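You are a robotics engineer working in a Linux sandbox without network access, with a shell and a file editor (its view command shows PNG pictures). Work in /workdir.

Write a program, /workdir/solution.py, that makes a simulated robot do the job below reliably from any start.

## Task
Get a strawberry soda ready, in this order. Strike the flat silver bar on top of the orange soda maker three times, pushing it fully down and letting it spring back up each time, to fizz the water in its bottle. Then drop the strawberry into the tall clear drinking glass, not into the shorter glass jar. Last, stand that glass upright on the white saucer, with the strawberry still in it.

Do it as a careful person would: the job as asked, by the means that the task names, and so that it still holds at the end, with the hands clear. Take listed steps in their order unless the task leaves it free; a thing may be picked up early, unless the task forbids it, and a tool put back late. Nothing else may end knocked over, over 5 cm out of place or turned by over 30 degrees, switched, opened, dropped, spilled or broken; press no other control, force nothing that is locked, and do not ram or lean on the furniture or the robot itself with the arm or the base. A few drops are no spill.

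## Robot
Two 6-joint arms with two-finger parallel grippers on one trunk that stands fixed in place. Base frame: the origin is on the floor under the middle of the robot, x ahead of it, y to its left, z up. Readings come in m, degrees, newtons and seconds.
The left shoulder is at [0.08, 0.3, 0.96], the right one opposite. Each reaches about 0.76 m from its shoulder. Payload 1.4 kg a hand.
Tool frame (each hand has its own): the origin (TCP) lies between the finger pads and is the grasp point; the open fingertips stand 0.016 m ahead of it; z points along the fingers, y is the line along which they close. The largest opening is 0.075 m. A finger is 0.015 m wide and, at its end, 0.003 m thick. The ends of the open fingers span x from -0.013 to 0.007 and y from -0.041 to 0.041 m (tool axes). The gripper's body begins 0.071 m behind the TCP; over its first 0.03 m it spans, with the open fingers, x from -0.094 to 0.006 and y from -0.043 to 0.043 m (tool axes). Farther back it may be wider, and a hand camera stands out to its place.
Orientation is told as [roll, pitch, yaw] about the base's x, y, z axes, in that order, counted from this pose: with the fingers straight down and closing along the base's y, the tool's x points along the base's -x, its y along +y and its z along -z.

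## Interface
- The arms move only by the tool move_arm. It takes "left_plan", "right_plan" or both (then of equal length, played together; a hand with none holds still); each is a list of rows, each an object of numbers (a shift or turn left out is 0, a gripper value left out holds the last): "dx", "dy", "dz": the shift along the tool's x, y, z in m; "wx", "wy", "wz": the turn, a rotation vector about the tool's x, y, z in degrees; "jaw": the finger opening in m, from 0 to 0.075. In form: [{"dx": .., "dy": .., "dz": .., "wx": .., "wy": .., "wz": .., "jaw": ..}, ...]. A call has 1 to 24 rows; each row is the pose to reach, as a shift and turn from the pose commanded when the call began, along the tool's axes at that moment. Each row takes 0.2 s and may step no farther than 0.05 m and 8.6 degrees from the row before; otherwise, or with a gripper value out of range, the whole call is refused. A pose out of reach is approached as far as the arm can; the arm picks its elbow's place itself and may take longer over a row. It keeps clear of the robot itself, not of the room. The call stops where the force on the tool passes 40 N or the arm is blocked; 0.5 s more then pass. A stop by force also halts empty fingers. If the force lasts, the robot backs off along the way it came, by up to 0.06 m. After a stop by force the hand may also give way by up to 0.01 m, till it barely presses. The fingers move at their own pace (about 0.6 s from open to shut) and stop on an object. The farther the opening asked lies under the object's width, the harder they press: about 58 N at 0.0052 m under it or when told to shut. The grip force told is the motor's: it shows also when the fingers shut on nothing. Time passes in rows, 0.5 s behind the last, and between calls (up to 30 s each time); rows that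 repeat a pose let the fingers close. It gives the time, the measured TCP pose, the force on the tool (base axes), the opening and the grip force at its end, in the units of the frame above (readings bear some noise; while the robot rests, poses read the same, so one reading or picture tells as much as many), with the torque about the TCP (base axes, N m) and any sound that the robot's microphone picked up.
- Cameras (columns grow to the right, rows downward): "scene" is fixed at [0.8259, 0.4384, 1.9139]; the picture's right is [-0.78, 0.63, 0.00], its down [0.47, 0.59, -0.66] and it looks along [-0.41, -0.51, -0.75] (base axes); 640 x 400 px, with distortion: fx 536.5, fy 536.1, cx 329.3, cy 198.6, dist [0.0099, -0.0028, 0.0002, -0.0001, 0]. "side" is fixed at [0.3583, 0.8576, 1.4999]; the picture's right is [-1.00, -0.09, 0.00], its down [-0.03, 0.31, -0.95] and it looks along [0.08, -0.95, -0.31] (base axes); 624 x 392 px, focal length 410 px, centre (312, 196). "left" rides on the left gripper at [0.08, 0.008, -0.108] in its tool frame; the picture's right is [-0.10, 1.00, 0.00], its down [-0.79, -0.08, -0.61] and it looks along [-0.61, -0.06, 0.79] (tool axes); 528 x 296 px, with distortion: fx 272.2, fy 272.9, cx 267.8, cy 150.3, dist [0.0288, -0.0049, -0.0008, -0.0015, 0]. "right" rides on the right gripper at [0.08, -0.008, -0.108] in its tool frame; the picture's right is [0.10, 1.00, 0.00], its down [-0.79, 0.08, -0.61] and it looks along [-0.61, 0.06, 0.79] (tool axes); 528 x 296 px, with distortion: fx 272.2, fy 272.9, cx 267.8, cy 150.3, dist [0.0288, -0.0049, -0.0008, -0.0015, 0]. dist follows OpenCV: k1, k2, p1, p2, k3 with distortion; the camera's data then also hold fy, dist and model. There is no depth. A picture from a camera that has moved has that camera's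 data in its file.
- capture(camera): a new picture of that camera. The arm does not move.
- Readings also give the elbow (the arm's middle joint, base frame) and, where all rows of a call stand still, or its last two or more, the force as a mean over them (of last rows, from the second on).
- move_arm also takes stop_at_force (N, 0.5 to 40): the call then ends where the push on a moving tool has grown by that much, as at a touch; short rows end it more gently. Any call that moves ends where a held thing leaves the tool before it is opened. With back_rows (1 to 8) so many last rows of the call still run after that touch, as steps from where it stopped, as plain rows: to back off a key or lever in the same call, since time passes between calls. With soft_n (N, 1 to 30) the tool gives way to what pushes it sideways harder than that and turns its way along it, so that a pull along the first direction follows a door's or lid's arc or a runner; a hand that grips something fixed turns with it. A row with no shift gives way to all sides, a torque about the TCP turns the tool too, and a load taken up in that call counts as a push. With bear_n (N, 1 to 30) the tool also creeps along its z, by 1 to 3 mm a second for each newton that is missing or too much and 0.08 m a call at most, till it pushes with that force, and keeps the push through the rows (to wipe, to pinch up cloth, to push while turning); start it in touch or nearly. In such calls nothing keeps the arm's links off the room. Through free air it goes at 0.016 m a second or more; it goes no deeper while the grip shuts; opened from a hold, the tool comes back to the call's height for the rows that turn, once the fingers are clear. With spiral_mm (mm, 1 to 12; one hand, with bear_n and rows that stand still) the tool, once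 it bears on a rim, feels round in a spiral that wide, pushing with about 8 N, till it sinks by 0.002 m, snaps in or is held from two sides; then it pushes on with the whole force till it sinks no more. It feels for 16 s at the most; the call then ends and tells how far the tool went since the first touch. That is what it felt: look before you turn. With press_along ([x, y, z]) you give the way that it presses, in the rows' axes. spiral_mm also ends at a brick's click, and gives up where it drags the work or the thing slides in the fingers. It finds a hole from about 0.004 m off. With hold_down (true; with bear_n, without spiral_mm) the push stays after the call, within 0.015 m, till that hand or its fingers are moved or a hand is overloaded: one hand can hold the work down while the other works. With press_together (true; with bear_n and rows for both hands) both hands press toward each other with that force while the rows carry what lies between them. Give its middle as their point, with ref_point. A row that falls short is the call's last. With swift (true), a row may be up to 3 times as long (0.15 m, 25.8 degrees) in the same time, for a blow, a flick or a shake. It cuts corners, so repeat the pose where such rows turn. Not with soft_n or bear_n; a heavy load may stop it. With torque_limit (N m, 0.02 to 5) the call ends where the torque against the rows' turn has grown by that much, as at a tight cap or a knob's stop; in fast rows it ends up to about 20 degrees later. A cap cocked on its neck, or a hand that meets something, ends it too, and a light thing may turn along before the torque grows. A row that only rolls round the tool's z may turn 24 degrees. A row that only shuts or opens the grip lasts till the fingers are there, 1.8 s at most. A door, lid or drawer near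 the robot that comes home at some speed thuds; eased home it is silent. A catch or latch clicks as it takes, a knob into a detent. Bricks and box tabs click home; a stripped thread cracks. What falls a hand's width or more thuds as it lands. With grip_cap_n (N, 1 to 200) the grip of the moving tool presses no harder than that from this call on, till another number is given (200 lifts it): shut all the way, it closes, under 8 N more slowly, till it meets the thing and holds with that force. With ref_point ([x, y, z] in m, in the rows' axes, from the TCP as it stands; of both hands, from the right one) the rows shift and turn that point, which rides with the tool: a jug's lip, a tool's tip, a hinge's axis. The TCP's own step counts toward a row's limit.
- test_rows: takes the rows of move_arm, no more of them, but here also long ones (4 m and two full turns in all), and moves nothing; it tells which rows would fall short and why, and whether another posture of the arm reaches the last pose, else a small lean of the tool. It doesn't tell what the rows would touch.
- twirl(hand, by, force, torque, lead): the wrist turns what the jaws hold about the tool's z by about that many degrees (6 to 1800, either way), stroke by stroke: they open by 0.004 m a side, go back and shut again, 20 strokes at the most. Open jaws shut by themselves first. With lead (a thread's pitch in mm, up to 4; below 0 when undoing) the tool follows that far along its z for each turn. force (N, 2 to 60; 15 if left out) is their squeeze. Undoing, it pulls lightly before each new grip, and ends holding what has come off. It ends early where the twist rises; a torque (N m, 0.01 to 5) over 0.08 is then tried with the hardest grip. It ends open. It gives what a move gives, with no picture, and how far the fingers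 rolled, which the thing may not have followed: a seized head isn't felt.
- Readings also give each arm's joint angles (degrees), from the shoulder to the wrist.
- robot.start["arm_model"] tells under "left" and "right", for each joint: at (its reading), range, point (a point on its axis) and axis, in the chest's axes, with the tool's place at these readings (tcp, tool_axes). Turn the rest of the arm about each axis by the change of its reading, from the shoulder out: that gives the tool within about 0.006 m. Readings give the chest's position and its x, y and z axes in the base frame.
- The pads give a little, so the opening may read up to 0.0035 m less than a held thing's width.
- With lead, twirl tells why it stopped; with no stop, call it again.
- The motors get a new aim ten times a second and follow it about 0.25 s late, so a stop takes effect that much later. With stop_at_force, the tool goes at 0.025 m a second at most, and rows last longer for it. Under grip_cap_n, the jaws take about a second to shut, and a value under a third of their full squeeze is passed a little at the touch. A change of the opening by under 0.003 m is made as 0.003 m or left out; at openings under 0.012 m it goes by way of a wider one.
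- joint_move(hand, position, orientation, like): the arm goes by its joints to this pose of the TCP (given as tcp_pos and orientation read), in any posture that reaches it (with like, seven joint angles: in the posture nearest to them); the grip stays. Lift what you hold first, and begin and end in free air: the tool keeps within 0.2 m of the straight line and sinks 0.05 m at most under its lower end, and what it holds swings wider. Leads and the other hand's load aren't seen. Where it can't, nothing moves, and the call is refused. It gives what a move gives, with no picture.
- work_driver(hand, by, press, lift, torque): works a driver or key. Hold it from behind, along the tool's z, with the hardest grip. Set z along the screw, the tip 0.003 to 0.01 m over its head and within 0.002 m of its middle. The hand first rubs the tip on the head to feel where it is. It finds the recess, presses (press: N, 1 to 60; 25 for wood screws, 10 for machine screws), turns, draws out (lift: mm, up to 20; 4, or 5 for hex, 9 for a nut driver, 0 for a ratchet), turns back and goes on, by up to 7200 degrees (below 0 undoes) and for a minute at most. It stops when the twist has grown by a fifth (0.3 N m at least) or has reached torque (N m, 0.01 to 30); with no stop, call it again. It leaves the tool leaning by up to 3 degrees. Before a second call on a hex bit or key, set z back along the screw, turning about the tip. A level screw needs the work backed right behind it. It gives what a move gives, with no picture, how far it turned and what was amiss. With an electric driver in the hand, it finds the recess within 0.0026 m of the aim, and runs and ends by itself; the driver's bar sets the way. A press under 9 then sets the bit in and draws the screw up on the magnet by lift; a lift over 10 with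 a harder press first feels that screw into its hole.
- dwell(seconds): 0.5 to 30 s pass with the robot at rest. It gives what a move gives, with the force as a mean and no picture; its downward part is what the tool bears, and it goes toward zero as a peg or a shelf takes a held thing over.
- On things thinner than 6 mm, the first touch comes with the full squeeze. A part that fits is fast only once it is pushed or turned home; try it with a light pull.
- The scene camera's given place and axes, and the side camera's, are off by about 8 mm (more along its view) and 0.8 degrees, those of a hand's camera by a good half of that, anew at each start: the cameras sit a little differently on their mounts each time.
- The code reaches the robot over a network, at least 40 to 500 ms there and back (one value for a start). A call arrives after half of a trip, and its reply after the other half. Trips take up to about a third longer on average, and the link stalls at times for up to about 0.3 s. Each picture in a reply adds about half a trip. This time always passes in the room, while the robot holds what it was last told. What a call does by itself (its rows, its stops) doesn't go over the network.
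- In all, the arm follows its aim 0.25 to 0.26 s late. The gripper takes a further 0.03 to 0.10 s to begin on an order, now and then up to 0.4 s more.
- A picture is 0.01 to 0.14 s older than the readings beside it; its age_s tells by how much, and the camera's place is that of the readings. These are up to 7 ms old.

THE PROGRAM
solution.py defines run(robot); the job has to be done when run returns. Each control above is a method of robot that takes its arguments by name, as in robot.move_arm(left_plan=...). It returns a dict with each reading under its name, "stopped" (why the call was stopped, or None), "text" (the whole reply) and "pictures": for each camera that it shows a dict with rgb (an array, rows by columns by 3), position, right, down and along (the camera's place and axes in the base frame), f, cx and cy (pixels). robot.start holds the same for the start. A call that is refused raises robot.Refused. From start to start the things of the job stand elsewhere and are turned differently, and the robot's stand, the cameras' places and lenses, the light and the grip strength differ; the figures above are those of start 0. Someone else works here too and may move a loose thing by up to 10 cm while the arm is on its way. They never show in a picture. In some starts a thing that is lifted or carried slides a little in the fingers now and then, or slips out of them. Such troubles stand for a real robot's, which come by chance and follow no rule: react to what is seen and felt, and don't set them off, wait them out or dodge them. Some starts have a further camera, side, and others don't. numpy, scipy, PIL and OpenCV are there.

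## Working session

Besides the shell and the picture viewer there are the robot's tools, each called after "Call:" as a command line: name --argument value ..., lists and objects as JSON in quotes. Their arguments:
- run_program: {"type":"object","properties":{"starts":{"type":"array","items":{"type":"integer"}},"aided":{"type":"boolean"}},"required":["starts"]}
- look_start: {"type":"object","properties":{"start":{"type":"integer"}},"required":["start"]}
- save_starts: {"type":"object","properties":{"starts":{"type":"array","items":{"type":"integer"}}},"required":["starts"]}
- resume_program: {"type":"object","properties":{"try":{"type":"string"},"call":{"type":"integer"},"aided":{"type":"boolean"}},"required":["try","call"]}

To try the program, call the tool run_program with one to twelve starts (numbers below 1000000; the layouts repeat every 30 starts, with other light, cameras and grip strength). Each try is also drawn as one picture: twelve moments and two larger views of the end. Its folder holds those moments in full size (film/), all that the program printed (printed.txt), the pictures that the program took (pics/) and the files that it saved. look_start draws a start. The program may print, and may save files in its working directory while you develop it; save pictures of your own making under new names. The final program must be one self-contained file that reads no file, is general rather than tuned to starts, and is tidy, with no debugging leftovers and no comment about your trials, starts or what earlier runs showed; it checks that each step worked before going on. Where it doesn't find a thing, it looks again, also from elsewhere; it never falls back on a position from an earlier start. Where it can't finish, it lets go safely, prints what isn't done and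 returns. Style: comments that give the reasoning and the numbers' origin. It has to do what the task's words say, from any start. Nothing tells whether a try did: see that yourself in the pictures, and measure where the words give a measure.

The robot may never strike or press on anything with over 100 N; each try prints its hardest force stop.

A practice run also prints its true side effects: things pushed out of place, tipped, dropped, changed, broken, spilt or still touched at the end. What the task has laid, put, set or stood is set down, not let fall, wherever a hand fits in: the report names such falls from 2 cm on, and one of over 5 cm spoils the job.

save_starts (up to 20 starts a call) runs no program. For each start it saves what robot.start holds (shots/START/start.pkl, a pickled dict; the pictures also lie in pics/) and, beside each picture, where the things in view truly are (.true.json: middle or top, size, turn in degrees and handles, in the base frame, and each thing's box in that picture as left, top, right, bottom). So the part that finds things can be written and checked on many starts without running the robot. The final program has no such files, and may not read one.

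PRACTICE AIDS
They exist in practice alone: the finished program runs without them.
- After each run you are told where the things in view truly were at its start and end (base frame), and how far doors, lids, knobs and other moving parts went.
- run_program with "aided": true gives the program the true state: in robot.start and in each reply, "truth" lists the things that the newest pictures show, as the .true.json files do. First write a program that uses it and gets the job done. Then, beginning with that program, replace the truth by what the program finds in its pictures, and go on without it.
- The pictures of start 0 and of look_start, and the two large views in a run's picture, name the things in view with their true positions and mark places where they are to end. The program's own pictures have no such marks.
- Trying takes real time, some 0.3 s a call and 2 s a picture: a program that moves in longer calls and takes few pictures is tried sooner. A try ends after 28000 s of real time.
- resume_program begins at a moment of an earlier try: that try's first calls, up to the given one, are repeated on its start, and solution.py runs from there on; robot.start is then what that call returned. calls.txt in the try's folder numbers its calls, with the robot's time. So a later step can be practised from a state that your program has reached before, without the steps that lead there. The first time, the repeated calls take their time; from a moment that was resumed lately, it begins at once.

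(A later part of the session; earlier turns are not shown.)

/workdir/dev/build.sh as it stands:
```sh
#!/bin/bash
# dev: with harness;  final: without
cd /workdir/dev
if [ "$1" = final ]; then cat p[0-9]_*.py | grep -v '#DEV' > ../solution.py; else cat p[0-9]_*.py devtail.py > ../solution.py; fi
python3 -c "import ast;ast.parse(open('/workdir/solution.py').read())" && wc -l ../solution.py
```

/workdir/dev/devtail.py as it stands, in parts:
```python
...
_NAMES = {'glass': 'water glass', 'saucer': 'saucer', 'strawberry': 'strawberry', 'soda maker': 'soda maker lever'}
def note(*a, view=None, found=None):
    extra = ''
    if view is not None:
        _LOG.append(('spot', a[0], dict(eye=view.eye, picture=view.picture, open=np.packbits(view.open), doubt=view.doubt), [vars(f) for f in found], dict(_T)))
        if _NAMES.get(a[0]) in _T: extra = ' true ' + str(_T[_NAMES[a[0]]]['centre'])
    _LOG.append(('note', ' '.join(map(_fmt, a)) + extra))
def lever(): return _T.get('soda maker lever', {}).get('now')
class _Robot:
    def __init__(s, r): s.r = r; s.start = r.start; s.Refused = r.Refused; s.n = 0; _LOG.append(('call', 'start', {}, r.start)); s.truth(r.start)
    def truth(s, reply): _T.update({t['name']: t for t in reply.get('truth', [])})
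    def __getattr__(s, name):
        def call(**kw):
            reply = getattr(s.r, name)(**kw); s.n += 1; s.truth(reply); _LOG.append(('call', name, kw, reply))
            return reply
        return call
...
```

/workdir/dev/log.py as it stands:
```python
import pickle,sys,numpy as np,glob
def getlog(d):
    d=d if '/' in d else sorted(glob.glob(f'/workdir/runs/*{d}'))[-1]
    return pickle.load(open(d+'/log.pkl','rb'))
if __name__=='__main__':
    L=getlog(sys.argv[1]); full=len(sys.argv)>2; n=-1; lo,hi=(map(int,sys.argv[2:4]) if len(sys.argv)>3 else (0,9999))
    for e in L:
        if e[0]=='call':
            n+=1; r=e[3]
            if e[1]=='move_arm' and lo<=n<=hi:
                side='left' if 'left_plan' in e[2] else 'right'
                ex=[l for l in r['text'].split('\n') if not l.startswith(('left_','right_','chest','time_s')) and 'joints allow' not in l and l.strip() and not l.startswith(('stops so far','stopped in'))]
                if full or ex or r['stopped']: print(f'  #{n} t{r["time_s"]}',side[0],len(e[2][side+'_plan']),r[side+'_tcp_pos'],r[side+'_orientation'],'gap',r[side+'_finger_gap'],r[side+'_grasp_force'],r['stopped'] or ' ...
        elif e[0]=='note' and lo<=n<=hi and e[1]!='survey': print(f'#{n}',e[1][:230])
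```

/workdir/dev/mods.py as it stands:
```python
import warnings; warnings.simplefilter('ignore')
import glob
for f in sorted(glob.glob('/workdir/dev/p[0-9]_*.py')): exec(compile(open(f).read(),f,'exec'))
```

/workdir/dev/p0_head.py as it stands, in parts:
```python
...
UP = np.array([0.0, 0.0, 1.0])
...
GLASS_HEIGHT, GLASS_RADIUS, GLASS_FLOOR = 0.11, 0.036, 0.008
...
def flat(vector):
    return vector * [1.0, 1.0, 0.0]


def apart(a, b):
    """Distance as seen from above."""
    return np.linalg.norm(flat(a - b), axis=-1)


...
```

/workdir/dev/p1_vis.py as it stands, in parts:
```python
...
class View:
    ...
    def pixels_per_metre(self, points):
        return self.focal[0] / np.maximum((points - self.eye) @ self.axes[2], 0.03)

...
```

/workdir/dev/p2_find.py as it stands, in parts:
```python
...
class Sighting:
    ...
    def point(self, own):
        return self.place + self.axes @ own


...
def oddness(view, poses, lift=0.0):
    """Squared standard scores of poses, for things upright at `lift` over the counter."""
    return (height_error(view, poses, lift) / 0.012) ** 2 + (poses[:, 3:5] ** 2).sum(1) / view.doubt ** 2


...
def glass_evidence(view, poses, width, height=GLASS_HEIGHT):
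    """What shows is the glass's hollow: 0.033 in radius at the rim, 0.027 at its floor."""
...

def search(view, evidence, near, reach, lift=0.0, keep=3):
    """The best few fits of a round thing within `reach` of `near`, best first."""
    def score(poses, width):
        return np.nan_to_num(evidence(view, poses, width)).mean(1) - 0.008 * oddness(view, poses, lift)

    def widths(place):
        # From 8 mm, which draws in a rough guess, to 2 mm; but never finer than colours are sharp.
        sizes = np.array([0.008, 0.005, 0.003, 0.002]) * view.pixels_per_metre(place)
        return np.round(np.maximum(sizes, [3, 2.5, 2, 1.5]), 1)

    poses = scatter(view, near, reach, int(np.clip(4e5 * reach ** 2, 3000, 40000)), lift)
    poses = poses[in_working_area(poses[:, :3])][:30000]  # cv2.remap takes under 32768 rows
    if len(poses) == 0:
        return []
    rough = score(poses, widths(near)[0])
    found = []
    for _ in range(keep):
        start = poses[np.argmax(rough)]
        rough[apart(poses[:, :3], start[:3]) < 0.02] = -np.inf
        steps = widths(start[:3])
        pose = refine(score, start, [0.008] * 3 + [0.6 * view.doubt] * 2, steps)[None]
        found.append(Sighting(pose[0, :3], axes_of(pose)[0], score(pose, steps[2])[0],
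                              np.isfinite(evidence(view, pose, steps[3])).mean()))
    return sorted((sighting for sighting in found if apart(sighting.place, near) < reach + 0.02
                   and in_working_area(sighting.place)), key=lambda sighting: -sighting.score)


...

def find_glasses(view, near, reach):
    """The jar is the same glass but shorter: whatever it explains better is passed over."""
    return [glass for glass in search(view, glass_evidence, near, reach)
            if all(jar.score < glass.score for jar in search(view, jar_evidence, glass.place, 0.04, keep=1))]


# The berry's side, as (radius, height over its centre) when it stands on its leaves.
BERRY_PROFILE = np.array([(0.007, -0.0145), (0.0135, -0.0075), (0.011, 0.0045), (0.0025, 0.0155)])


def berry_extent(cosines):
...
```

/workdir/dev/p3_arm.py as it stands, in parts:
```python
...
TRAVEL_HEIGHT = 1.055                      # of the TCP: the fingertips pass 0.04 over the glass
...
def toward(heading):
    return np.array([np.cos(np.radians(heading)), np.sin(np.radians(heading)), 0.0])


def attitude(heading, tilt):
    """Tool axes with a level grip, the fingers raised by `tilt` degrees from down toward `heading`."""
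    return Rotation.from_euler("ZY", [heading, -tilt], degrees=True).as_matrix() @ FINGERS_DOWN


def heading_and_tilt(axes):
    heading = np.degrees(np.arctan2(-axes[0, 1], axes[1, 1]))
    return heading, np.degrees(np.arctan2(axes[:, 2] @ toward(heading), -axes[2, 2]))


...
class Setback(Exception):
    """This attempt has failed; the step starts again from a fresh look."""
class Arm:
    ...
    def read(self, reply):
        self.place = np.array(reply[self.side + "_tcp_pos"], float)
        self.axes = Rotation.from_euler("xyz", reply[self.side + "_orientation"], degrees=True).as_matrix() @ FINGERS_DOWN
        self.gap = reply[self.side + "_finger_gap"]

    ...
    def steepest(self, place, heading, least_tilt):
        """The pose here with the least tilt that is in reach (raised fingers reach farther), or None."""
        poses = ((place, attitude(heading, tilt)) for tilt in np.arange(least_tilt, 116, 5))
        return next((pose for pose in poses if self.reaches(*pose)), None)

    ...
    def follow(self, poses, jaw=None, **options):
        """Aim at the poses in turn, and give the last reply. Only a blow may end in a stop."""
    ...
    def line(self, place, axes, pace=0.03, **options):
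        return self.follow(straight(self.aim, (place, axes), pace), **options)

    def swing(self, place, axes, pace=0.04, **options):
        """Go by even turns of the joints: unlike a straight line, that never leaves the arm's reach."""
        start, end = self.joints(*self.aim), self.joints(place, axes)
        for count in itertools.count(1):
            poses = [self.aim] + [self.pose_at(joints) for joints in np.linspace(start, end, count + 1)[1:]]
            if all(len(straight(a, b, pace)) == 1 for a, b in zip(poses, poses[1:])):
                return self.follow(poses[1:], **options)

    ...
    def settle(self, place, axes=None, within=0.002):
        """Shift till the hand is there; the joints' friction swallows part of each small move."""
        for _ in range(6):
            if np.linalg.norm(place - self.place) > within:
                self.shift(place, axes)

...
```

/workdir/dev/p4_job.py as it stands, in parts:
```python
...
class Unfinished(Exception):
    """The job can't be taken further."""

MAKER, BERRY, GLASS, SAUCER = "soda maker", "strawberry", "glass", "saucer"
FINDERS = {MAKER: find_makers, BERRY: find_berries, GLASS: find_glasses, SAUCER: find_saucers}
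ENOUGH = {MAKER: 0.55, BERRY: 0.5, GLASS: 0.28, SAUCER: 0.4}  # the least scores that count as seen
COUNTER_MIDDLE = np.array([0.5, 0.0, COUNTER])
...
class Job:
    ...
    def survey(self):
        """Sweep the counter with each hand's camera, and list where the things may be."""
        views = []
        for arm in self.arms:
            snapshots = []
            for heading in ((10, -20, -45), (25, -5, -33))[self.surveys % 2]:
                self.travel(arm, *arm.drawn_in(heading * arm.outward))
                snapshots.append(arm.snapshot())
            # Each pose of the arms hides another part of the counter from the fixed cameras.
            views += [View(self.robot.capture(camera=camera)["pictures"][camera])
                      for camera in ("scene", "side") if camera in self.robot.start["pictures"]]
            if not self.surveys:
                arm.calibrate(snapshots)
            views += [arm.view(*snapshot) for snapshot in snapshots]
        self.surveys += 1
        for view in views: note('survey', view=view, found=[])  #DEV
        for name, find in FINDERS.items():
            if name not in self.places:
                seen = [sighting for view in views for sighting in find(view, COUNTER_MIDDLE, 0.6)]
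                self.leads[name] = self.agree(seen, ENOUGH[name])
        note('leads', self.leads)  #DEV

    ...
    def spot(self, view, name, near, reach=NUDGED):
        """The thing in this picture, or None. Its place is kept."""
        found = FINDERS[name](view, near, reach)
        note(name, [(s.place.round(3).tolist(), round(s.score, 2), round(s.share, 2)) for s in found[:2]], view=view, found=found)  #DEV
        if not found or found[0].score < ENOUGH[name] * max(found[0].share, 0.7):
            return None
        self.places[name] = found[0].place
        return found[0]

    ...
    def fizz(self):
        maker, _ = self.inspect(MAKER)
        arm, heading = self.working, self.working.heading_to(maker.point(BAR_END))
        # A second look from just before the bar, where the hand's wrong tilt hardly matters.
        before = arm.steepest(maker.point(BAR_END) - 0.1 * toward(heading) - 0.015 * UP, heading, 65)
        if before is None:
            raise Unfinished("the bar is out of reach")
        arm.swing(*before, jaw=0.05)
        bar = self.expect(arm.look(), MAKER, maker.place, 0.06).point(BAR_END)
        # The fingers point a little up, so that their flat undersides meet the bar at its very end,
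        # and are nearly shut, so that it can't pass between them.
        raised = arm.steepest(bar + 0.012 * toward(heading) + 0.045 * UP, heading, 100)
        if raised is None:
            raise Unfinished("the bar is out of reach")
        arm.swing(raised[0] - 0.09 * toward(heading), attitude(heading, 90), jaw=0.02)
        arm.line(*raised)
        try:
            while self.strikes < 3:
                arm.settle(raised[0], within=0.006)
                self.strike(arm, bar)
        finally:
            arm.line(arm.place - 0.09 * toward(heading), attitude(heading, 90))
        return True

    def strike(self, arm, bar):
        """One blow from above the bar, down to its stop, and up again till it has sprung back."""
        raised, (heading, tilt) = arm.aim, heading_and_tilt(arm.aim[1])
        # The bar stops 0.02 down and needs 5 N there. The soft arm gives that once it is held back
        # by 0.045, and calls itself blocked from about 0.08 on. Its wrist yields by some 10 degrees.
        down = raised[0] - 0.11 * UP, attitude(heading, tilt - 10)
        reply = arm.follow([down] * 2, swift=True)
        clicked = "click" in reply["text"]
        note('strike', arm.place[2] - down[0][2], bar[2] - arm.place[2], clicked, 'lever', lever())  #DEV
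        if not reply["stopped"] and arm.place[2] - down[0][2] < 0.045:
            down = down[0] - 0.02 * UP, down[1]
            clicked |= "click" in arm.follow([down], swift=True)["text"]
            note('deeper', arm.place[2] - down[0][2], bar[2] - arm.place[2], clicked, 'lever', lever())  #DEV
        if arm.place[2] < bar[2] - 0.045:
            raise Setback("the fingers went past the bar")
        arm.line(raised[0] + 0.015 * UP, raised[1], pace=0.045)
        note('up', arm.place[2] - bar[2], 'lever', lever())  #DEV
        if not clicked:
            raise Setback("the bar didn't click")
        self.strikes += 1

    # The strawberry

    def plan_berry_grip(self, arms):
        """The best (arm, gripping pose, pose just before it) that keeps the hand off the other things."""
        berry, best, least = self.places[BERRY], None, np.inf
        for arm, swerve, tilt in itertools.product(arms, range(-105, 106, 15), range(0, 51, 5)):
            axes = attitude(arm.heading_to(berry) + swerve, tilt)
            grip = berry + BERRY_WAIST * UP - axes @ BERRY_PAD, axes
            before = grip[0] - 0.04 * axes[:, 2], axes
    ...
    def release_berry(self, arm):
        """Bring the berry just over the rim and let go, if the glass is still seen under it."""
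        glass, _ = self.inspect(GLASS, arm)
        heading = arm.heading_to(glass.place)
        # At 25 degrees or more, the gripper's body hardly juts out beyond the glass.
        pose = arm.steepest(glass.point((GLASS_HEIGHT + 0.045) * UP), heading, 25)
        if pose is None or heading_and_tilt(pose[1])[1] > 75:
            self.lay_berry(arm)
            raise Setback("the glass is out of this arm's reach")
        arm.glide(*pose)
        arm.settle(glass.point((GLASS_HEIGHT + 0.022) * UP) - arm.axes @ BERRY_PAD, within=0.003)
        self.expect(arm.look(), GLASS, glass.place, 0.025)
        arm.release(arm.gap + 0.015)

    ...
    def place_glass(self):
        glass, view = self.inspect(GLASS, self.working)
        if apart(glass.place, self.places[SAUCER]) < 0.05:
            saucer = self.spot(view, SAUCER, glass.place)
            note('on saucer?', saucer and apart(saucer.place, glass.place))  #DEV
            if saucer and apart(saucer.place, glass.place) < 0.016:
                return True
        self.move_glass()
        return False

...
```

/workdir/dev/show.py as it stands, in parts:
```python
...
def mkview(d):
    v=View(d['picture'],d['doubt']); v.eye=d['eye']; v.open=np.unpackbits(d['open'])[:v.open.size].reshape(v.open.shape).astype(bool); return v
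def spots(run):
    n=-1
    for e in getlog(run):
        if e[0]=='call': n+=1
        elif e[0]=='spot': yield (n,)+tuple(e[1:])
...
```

View /workdir/dev/o.png

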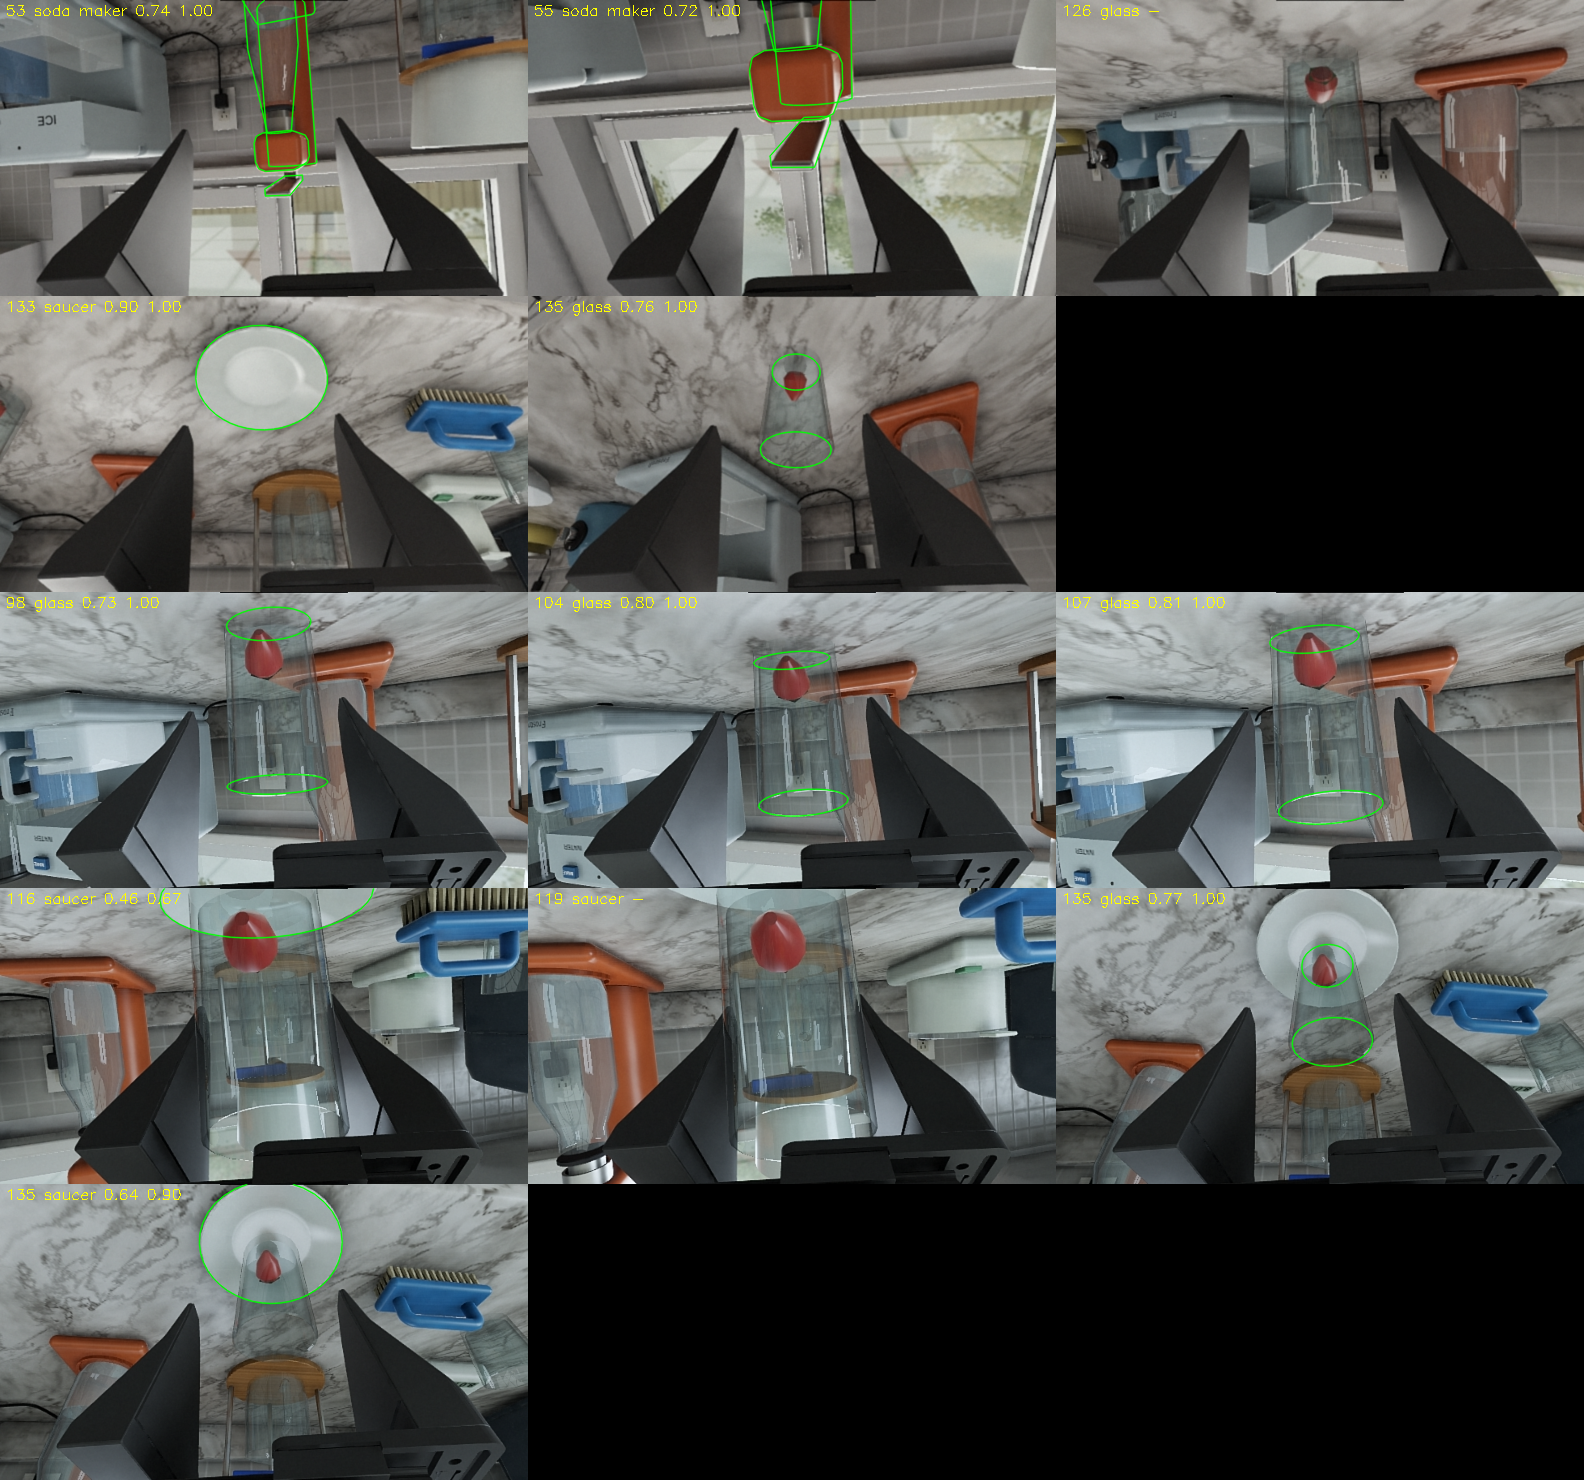

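```bash
cd /workdir/dev; export OMP_NUM_THREADS=1 OPENBLAS_NUM_THREADS=1; cat > t8.py <<'E'
from show import *
def parts(v,s,w):
    up=s.axes[:,2]; pose=np.r_[s.place,up[:2]/up[2]][None]
    e=glass_evidence(v,pose,w)[0]; return np.nanmean(e.reshape(5,12),1).round(2), oddness(v,pose).round(1), np.degrees(pose[0,3:]).round(1)
for run,ns in(('010_start6',(126,138,83)),('010_start4',(136,94,61)),('010_start5',(74,)),('010_start7',(104,107))):
  for n,name,d,found,T in spots(run):
    if n not in ns or name!='glass': continue
    v=mkview(d); c=np.array(T['water glass']['centre'])-[0,0,0.055]
    print(run,n,c)
    for reach in (0.14,0.03):
      for s in search(v,glass_evidence,c,reach)[:2]:
        j=search(v,jar_evidence,s.place,0.04,keep=1)
        print('  ',reach,((s.place-c)*1000).round(),round(s.score,2),round(s.share,2),*parts(v,s,max(2,0.003*v.pixels_per_metre(c))),'jar',[round(x.score,2) for x in j])
E
python3 t8.py
```

```text
010_start6 83 [0.55  0.098 0.89 ]
   0.14 [ 2.  6. -7.] 0.38 0.65 [0.61 0.92  nan 0.56 0.2 ] [0.7] [-1.   0.1] jar [np.float64(0.4)]
   0.14 [ 3.  5. -8.] 0.37 0.65 [0.6  0.91  nan 0.58 0.2 ] [0.7] [-0.6  0.1] jar [np.float64(0.42)]
   0.03 [ 2.  5. -7.] 0.38 0.65 [0.6  0.91  nan 0.57 0.2 ] [0.7] [-0.8  0.3] jar [np.float64(0.4)]
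   0.03 [ 2.  6. -7.] 0.36 0.65 [0.61 0.92  nan 0.55 0.13] [0.7] [-1. -0.] jar [np.float64(0.4)]
010_start6 126 [0.55  0.098 0.89 ]
   0.14 [  6.   7. -23.] 0.72 1.0 [0.46 1.1  1.05 0.74 0.37] [2.8] [ 4.8 -1.9] jar [np.float64(0.58)]
   0.14 [ 56. -11. -11.] 0.42 1.0 [0.04 0.89 0.21 0.74 0.24] [1.2] [-0.5 -0.1] jar [np.float64(0.58)]
   0.03 [  5.   8. -23.] 0.72 1.0 [0.46 1.1  1.05 0.74 0.36] [2.8] [ 4.9 -2. ] jar [np.float64(0.59)]
   0.03 [  5.   8. -23.] 0.72 1.0 [0.46 1.1  1.05 0.74 0.36] [2.9] [ 5. -2.] jar [np.float64(0.58)]
010_start6 138 [0.55  0.098 0.89 ]
   0.14 [  4.   8. -23.] 0.69 1.0 [0.44 1.07 1.06 0.67 0.3 ] [3.1] [ 5.  -2.4] jar [np.float64(0.54)]
   0.14 [37. -6. -7.] 0.49 1.0 [0.45 0.82 0.4  0.05 0.74] [1.1] [-0.5  1.4] jar [np.float64(0.55)]
   0.03 [  4.   8. -23.] 0.69 1.0 [0.44 1.07 1.06 0.67 0.3 ] [3.1] [ 5.  -2.4] jar [np.float64(0.54)]
   0.03 [  4.   8. -23.] 0.68 1.0 [0.44 1.07 1.06 0.67 0.29] [3.1] [ 5.  -2.3] jar [np.float64(0.54)]
010_start4 61 [ 0.45  -0.013  0.89 ]
   0.14 [-6. -6.  2.] 0.4 1.0 [0.49 0.31 0.54 0.33 0.34] [0.5] [0.7 2. ] jar [np.float64(0.32)]
   0.14 [-6. -6.  2.] 0.39 1.0 [0.49 0.31 0.54 0.33 0.34] [0.5] [0.8 2.1] jar [np.float64(0.32)]
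   0.03 [-6. -6.  2.] 0.4 1.0 [0.49 0.32 0.54 0.33 0.34] [0.5] [0.9 2. ] jar [np.float64(0.32)]
   0.03 [-6. -6.  2.] 0.4 1.0 [0.49 0.31 0.54 0.33 0.34] [0.5] [0.8 2. ] jar [np.float64(0.32)]
010_start4 94 [ 0.451 -0.015  0.891]
   0.14 [107. -41. -13.] 0.23 0.75 [0.06 0.63 0.2  0.44 0.32] [0.9] [-0.1 -0.8] jar [np.float64(0.26)]
   0.14 [101. -40. -13.] 0.22 0.73 [0.08 0.62 0.01 0.41 0.33] [0.5] [ 1.4 -0.1] jar [np.float64(0.26)]
   0.03 [11.  2. 10.] 0.21 0.52 [0.57 0.56  nan 0.51 0.01] [1.2] [-0.7 -1.4] jar [np.float64(0.17)]
   0.03 [12.  2. 10.] 0.21 0.48 [ 0.57  0.58   nan  0.53 -0.  ] [1.2] [-1.  -1.3] jar [np.float64(0.19)]
010_start4 136 [ 0.448 -0.018  0.89 ]
   0.14 [-2. -7.  2.] 0.31 1.0 [0.42 0.33 0.4  0.16 0.29] [1.7] [0.1 3.7] jar [np.float64(0.32)]
   0.03 [-1. -8.  1.] 0.31 1.0 [0.42 0.34 0.4  0.17 0.28] [1.6] [0.3 3.6] jar [np.float64(0.32)]
   0.03 [-1. -7.  2.] 0.3 1.0 [0.41 0.33 0.4  0.16 0.29] [1.6] [0.1 3.6] jar [np.float64(0.32)]
010_start5 74 [ 0.518 -0.277  0.89 ]
   0.14 [ 3.  3. -2.] 0.4 0.68 [0.61 0.59  nan 0.66 0.52] [1.3] [-1.7 -2.7] jar [np.float64(0.42)]
   0.14 [  59. -121.   10.] 0.24 1.0 [-0.    0.05  1.11  0.12 -0.03] [1.] [1.  1.6] jar [np.float64(0.26)]
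   0.03 [ 3.  3. -2.] 0.4 0.68 [0.61 0.59  nan 0.66 0.52] [1.2] [-1.5 -2.7] jar [np.float64(0.41)]
   0.03 [ 6.  3. -3.] 0.39 0.72 [0.59 0.56  nan 0.68 0.51] [1.8] [-2.4 -2.6] jar [np.float64(0.41)]
010_start7 104 [0.574 0.146 0.89 ]
   0.14 [-14.   4.  -1.] 0.71 1.0 [0.75 0.76 0.56 1.06 0.47] [0.] [-0.2 -0.1] jar [np.float64(0.38)]
   0.14 [ 47. -23.  21.] 0.46 1.0 [0.46 0.69 0.33 0.85 0.12] [3.2] [-2.3  5. ] jar [np.float64(0.43)]
   0.03 [-4. -1.  3.] 0.81 1.0 [0.71 0.98 0.85 1.   0.49] [0.4] [ 1.2 -0.1] jar [np.float64(0.47)]
   0.03 [-2. -1.  3.] 0.79 1.0 [0.76 0.95 0.8  0.99 0.43] [0.3] [ 0.4 -1. ] jar [np.float64(0.47)]
010_start7 107 [0.574 0.146 0.89 ]
   0.14 [-4. -3.  3.] 0.81 1.0 [0.59 1.01 0.86 1.02 0.59] [0.5] [1.5 0.5] jar [np.float64(0.49)]
   0.14 [ 35. -23.  16.] 0.45 1.0 [ 0.53  0.75 -0.01  0.88  0.51] [10.4] [5.3 3.5] jar [np.float64(0.43)]
   0.03 [-3. -3.  3.] 0.81 1.0 [0.58 1.01 0.87 1.02 0.58] [0.4] [1.3 0.4] jar [np.float64(0.49)]
   0.03 [-4. -4.  2.] 0.8 1.0 [0.59 1.04 0.81 1.02 0.59] [0.3] [1.1 0.9] jar [np.float64(0.49)]
```

```bash
cd /workdir/dev; cat > ed.py <<'E'
def sub(f,a,b):
    f='/workdir/dev/'+f; s=open(f).read(); assert s.count(a)==1,(f,a,s.count(a)); open(f,'w').write(s.replace(a,b))
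def between(f,a,b,new):
    f='/workdir/dev/'+f; s=open(f).read(); assert s.count(a)==1,(f,a,s.count(a)); i=s.index(a); j=s.index(b,i+1) if b else len(s); open(f,'w').write(s[:i]+new+s[j:])
E
python3 - <<'E'
from ed import *
between('p2_find.py','def find_glasses','# The berry\'s side','''def find_glasses(view, near, reach):
    return search(view, glass_evidence, near, reach)


def is_jar(view, glass):
    """The jar is the same glass but shorter."""
    return any(jar.score > glass.score for jar in search(view, jar_evidence, glass.place, 0.04, keep=2))


''')
sub('p2_find.py','lift=0.0, keep=3)','lift=0.0, keep=5)')
sub('p4_job.py','''        note(name, [(s.place''','''        if name == GLASS and name not in self.places:
            found = [glass for glass in found if not is_jar(view, glass)]
        note(name, [(s.place''')
sub('p4_job.py','''        if not found or found[0].score < ENOUGH''','''        found = rescue(view, name, near, reach, found)  #DEV
        if not found or found[0].score < ENOUGH''')
sub('p4_job.py','''for sighting in find(view, COUNTER_MIDDLE, 0.6)]''','''for sighting in find(view, COUNTER_MIDDLE, 0.6)
                        if sighting.score > ENOUGH[name] and not (name == GLASS and is_jar(view, sighting))]''')
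between('p4_job.py','        # The fingers point a little up','    # The strawberry','''        # The fingers point a little up, so that their flat undersides meet the bar at its very end,
        # and are nearly shut, so that it can't pass between them. The stretched arm sags, so it
        # has to reach 0.025 higher than it hovers.
        hover = bar + 0.012 * toward(heading) + 0.033 * UP
        highest = arm.steepest(hover + 0.025 * UP, heading, 100)
        if highest is None:
            raise Unfinished("the bar is out of reach")
        arm.swing(hover - 0.08 * toward(heading), attitude(heading, 90), jaw=0.02)
        arm.line(highest[0] - 0.05 * toward(heading), highest[1])
        try:
            while self.strikes < 3:
                arm.settle(hover, within=0.006)
                self.strike(arm, bar, highest)
        finally:
            arm.line(arm.place - 0.08 * toward(heading), attitude(heading, 90))
        return True

    def strike(self, arm, bar, highest):
        """One blow from above the bar, down to its stop, and up again till it has sprung back."""
        # The bar stops 0.02 down and needs some 5 N there. The soft arm gives that when it is held
        # back by 0.055, while its wrist yields by 10 degrees. Soon after, it calls itself blocked.
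        heading, tilt = heading_and_tilt(highest[1])
        down = flat(arm.aim[0]) + (bar[2] - 0.065) * UP, attitude(heading, tilt - 10)
        replies = [arm.follow([down] * 2, swift=True)]
        note('strike', tilt, arm.place[2] - down[0][2], bar[2] - arm.place[2], 'lever', lever())  #DEV
        if not replies[0]["stopped"]:
            replies.append(arm.follow([(flat(down[0]) + (arm.place[2] - 0.065) * UP, down[1])], swift=True))
            note('deeper', bar[2] - arm.place[2], 'lever', lever())  #DEV
        if arm.place[2] < bar[2] - 0.04:
            raise Setback("the fingers went past the bar")
        clicked = any("click" in reply["text"] for reply in replies)
        self.strikes += clicked
        arm.line(*highest, pace=0.045)
        note('up', arm.place[2] - bar[2], 'lever', lever())  #DEV
        if not clicked:
            raise Setback("the bar didn't click")

''')
sub('p4_job.py','''pose = arm.steepest(glass.point((GLASS_HEIGHT + 0.045) * UP), heading, 25)''','''pose = arm.steepest(flat(glass.point(GLASS_HEIGHT * UP)) + (TRAVEL_HEIGHT + 0.01) * UP, heading, 25)''')
sub('p4_job.py','(GLASS_HEIGHT + 0.022) * UP) - arm.axes','(GLASS_HEIGHT + 0.035) * UP) - arm.axes')
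sub('devtail.py','class _Robot:','''RESCUE = True
def rescue(view, name, near, reach, found):
    if not RESCUE or name not in (GLASS, SAUCER) or _NAMES[name] not in _T: return found
    c = np.array(_T[_NAMES[name]]['centre']) - [0, 0, 0.055 if name == GLASS else 0.012]
    good = bool(found) and found[0].score >= ENOUGH[name] * max(found[0].share, 0.7)
    if good and apart(found[0].place, c) < 0.04: return found
    if apart(c, near) > 0.04:
        if good: note('RESCUE false', name)
        return []
    note('RESCUE', name); found = FINDERS[name](view, c, 0.02)
    for f in found: f.score = 1
    return found
class _Robot:''')
E
./build.sh; cat > summ.py <<'E'
import sys,glob,re,os
from log import *
for d in sorted(glob.glob(f'/workdir/runs/{sys.argv[1]}_*'),key=lambda d:int(d.split('start')[-1])):
    if not os.path.exists(d+'/log.pkl'): continue
    L=getlog(d); n=-1; out=[]; lev=[]; T={}; hist={}
    for e in L:
        if e[0]=='call':
            n+=1; r=e[3]
            for t in r.get('truth',[]):
                if t['name'] in('water glass','saucer','strawberry'):
                    c=np.array(t['centre']); h=hist.setdefault(t['name'],[(n,c)])
                    if np.linalg.norm(c-h[-1][1])>0.0025: h.append((n,c))
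            if r.get('stopped'): out.append(f'#{n} STOP '+re.sub(r'.*hand\): |;.*|\(the read.*','',r['stopped'])[:60])
        elif e[0]=='note':
            s=e[1]
            if s.startswith(('strike','deeper')): lev.append(s.split()[-1][:3])
            if s.startswith(('RESCUE','SETBACK','glass gap','on saucer')): out.append(f'#{n} '+s[:50])
    g=hist['water glass']; s=hist['saucer']
    pre=[(k,((c-g[0][1])*1000).round().astype(int).tolist()) for k,c in g[1:] if np.linalg.norm(c-g[0][1])<0.03 and abs(c[2]-g[0][1][2])<0.004][:3]
    print(d.split('/')[-1],n,'calls; lever',' '.join(lev),'| final',((g[-1][1]-s[-1][1])*1000).round().astype(int).tolist(),'nudged',pre,'\n   ','; '.join(out)[:700], open(d+'/printed.txt').read().strip().replace('\n',' ')[-200:])
E
```

```text
1158 ../solution.py
```

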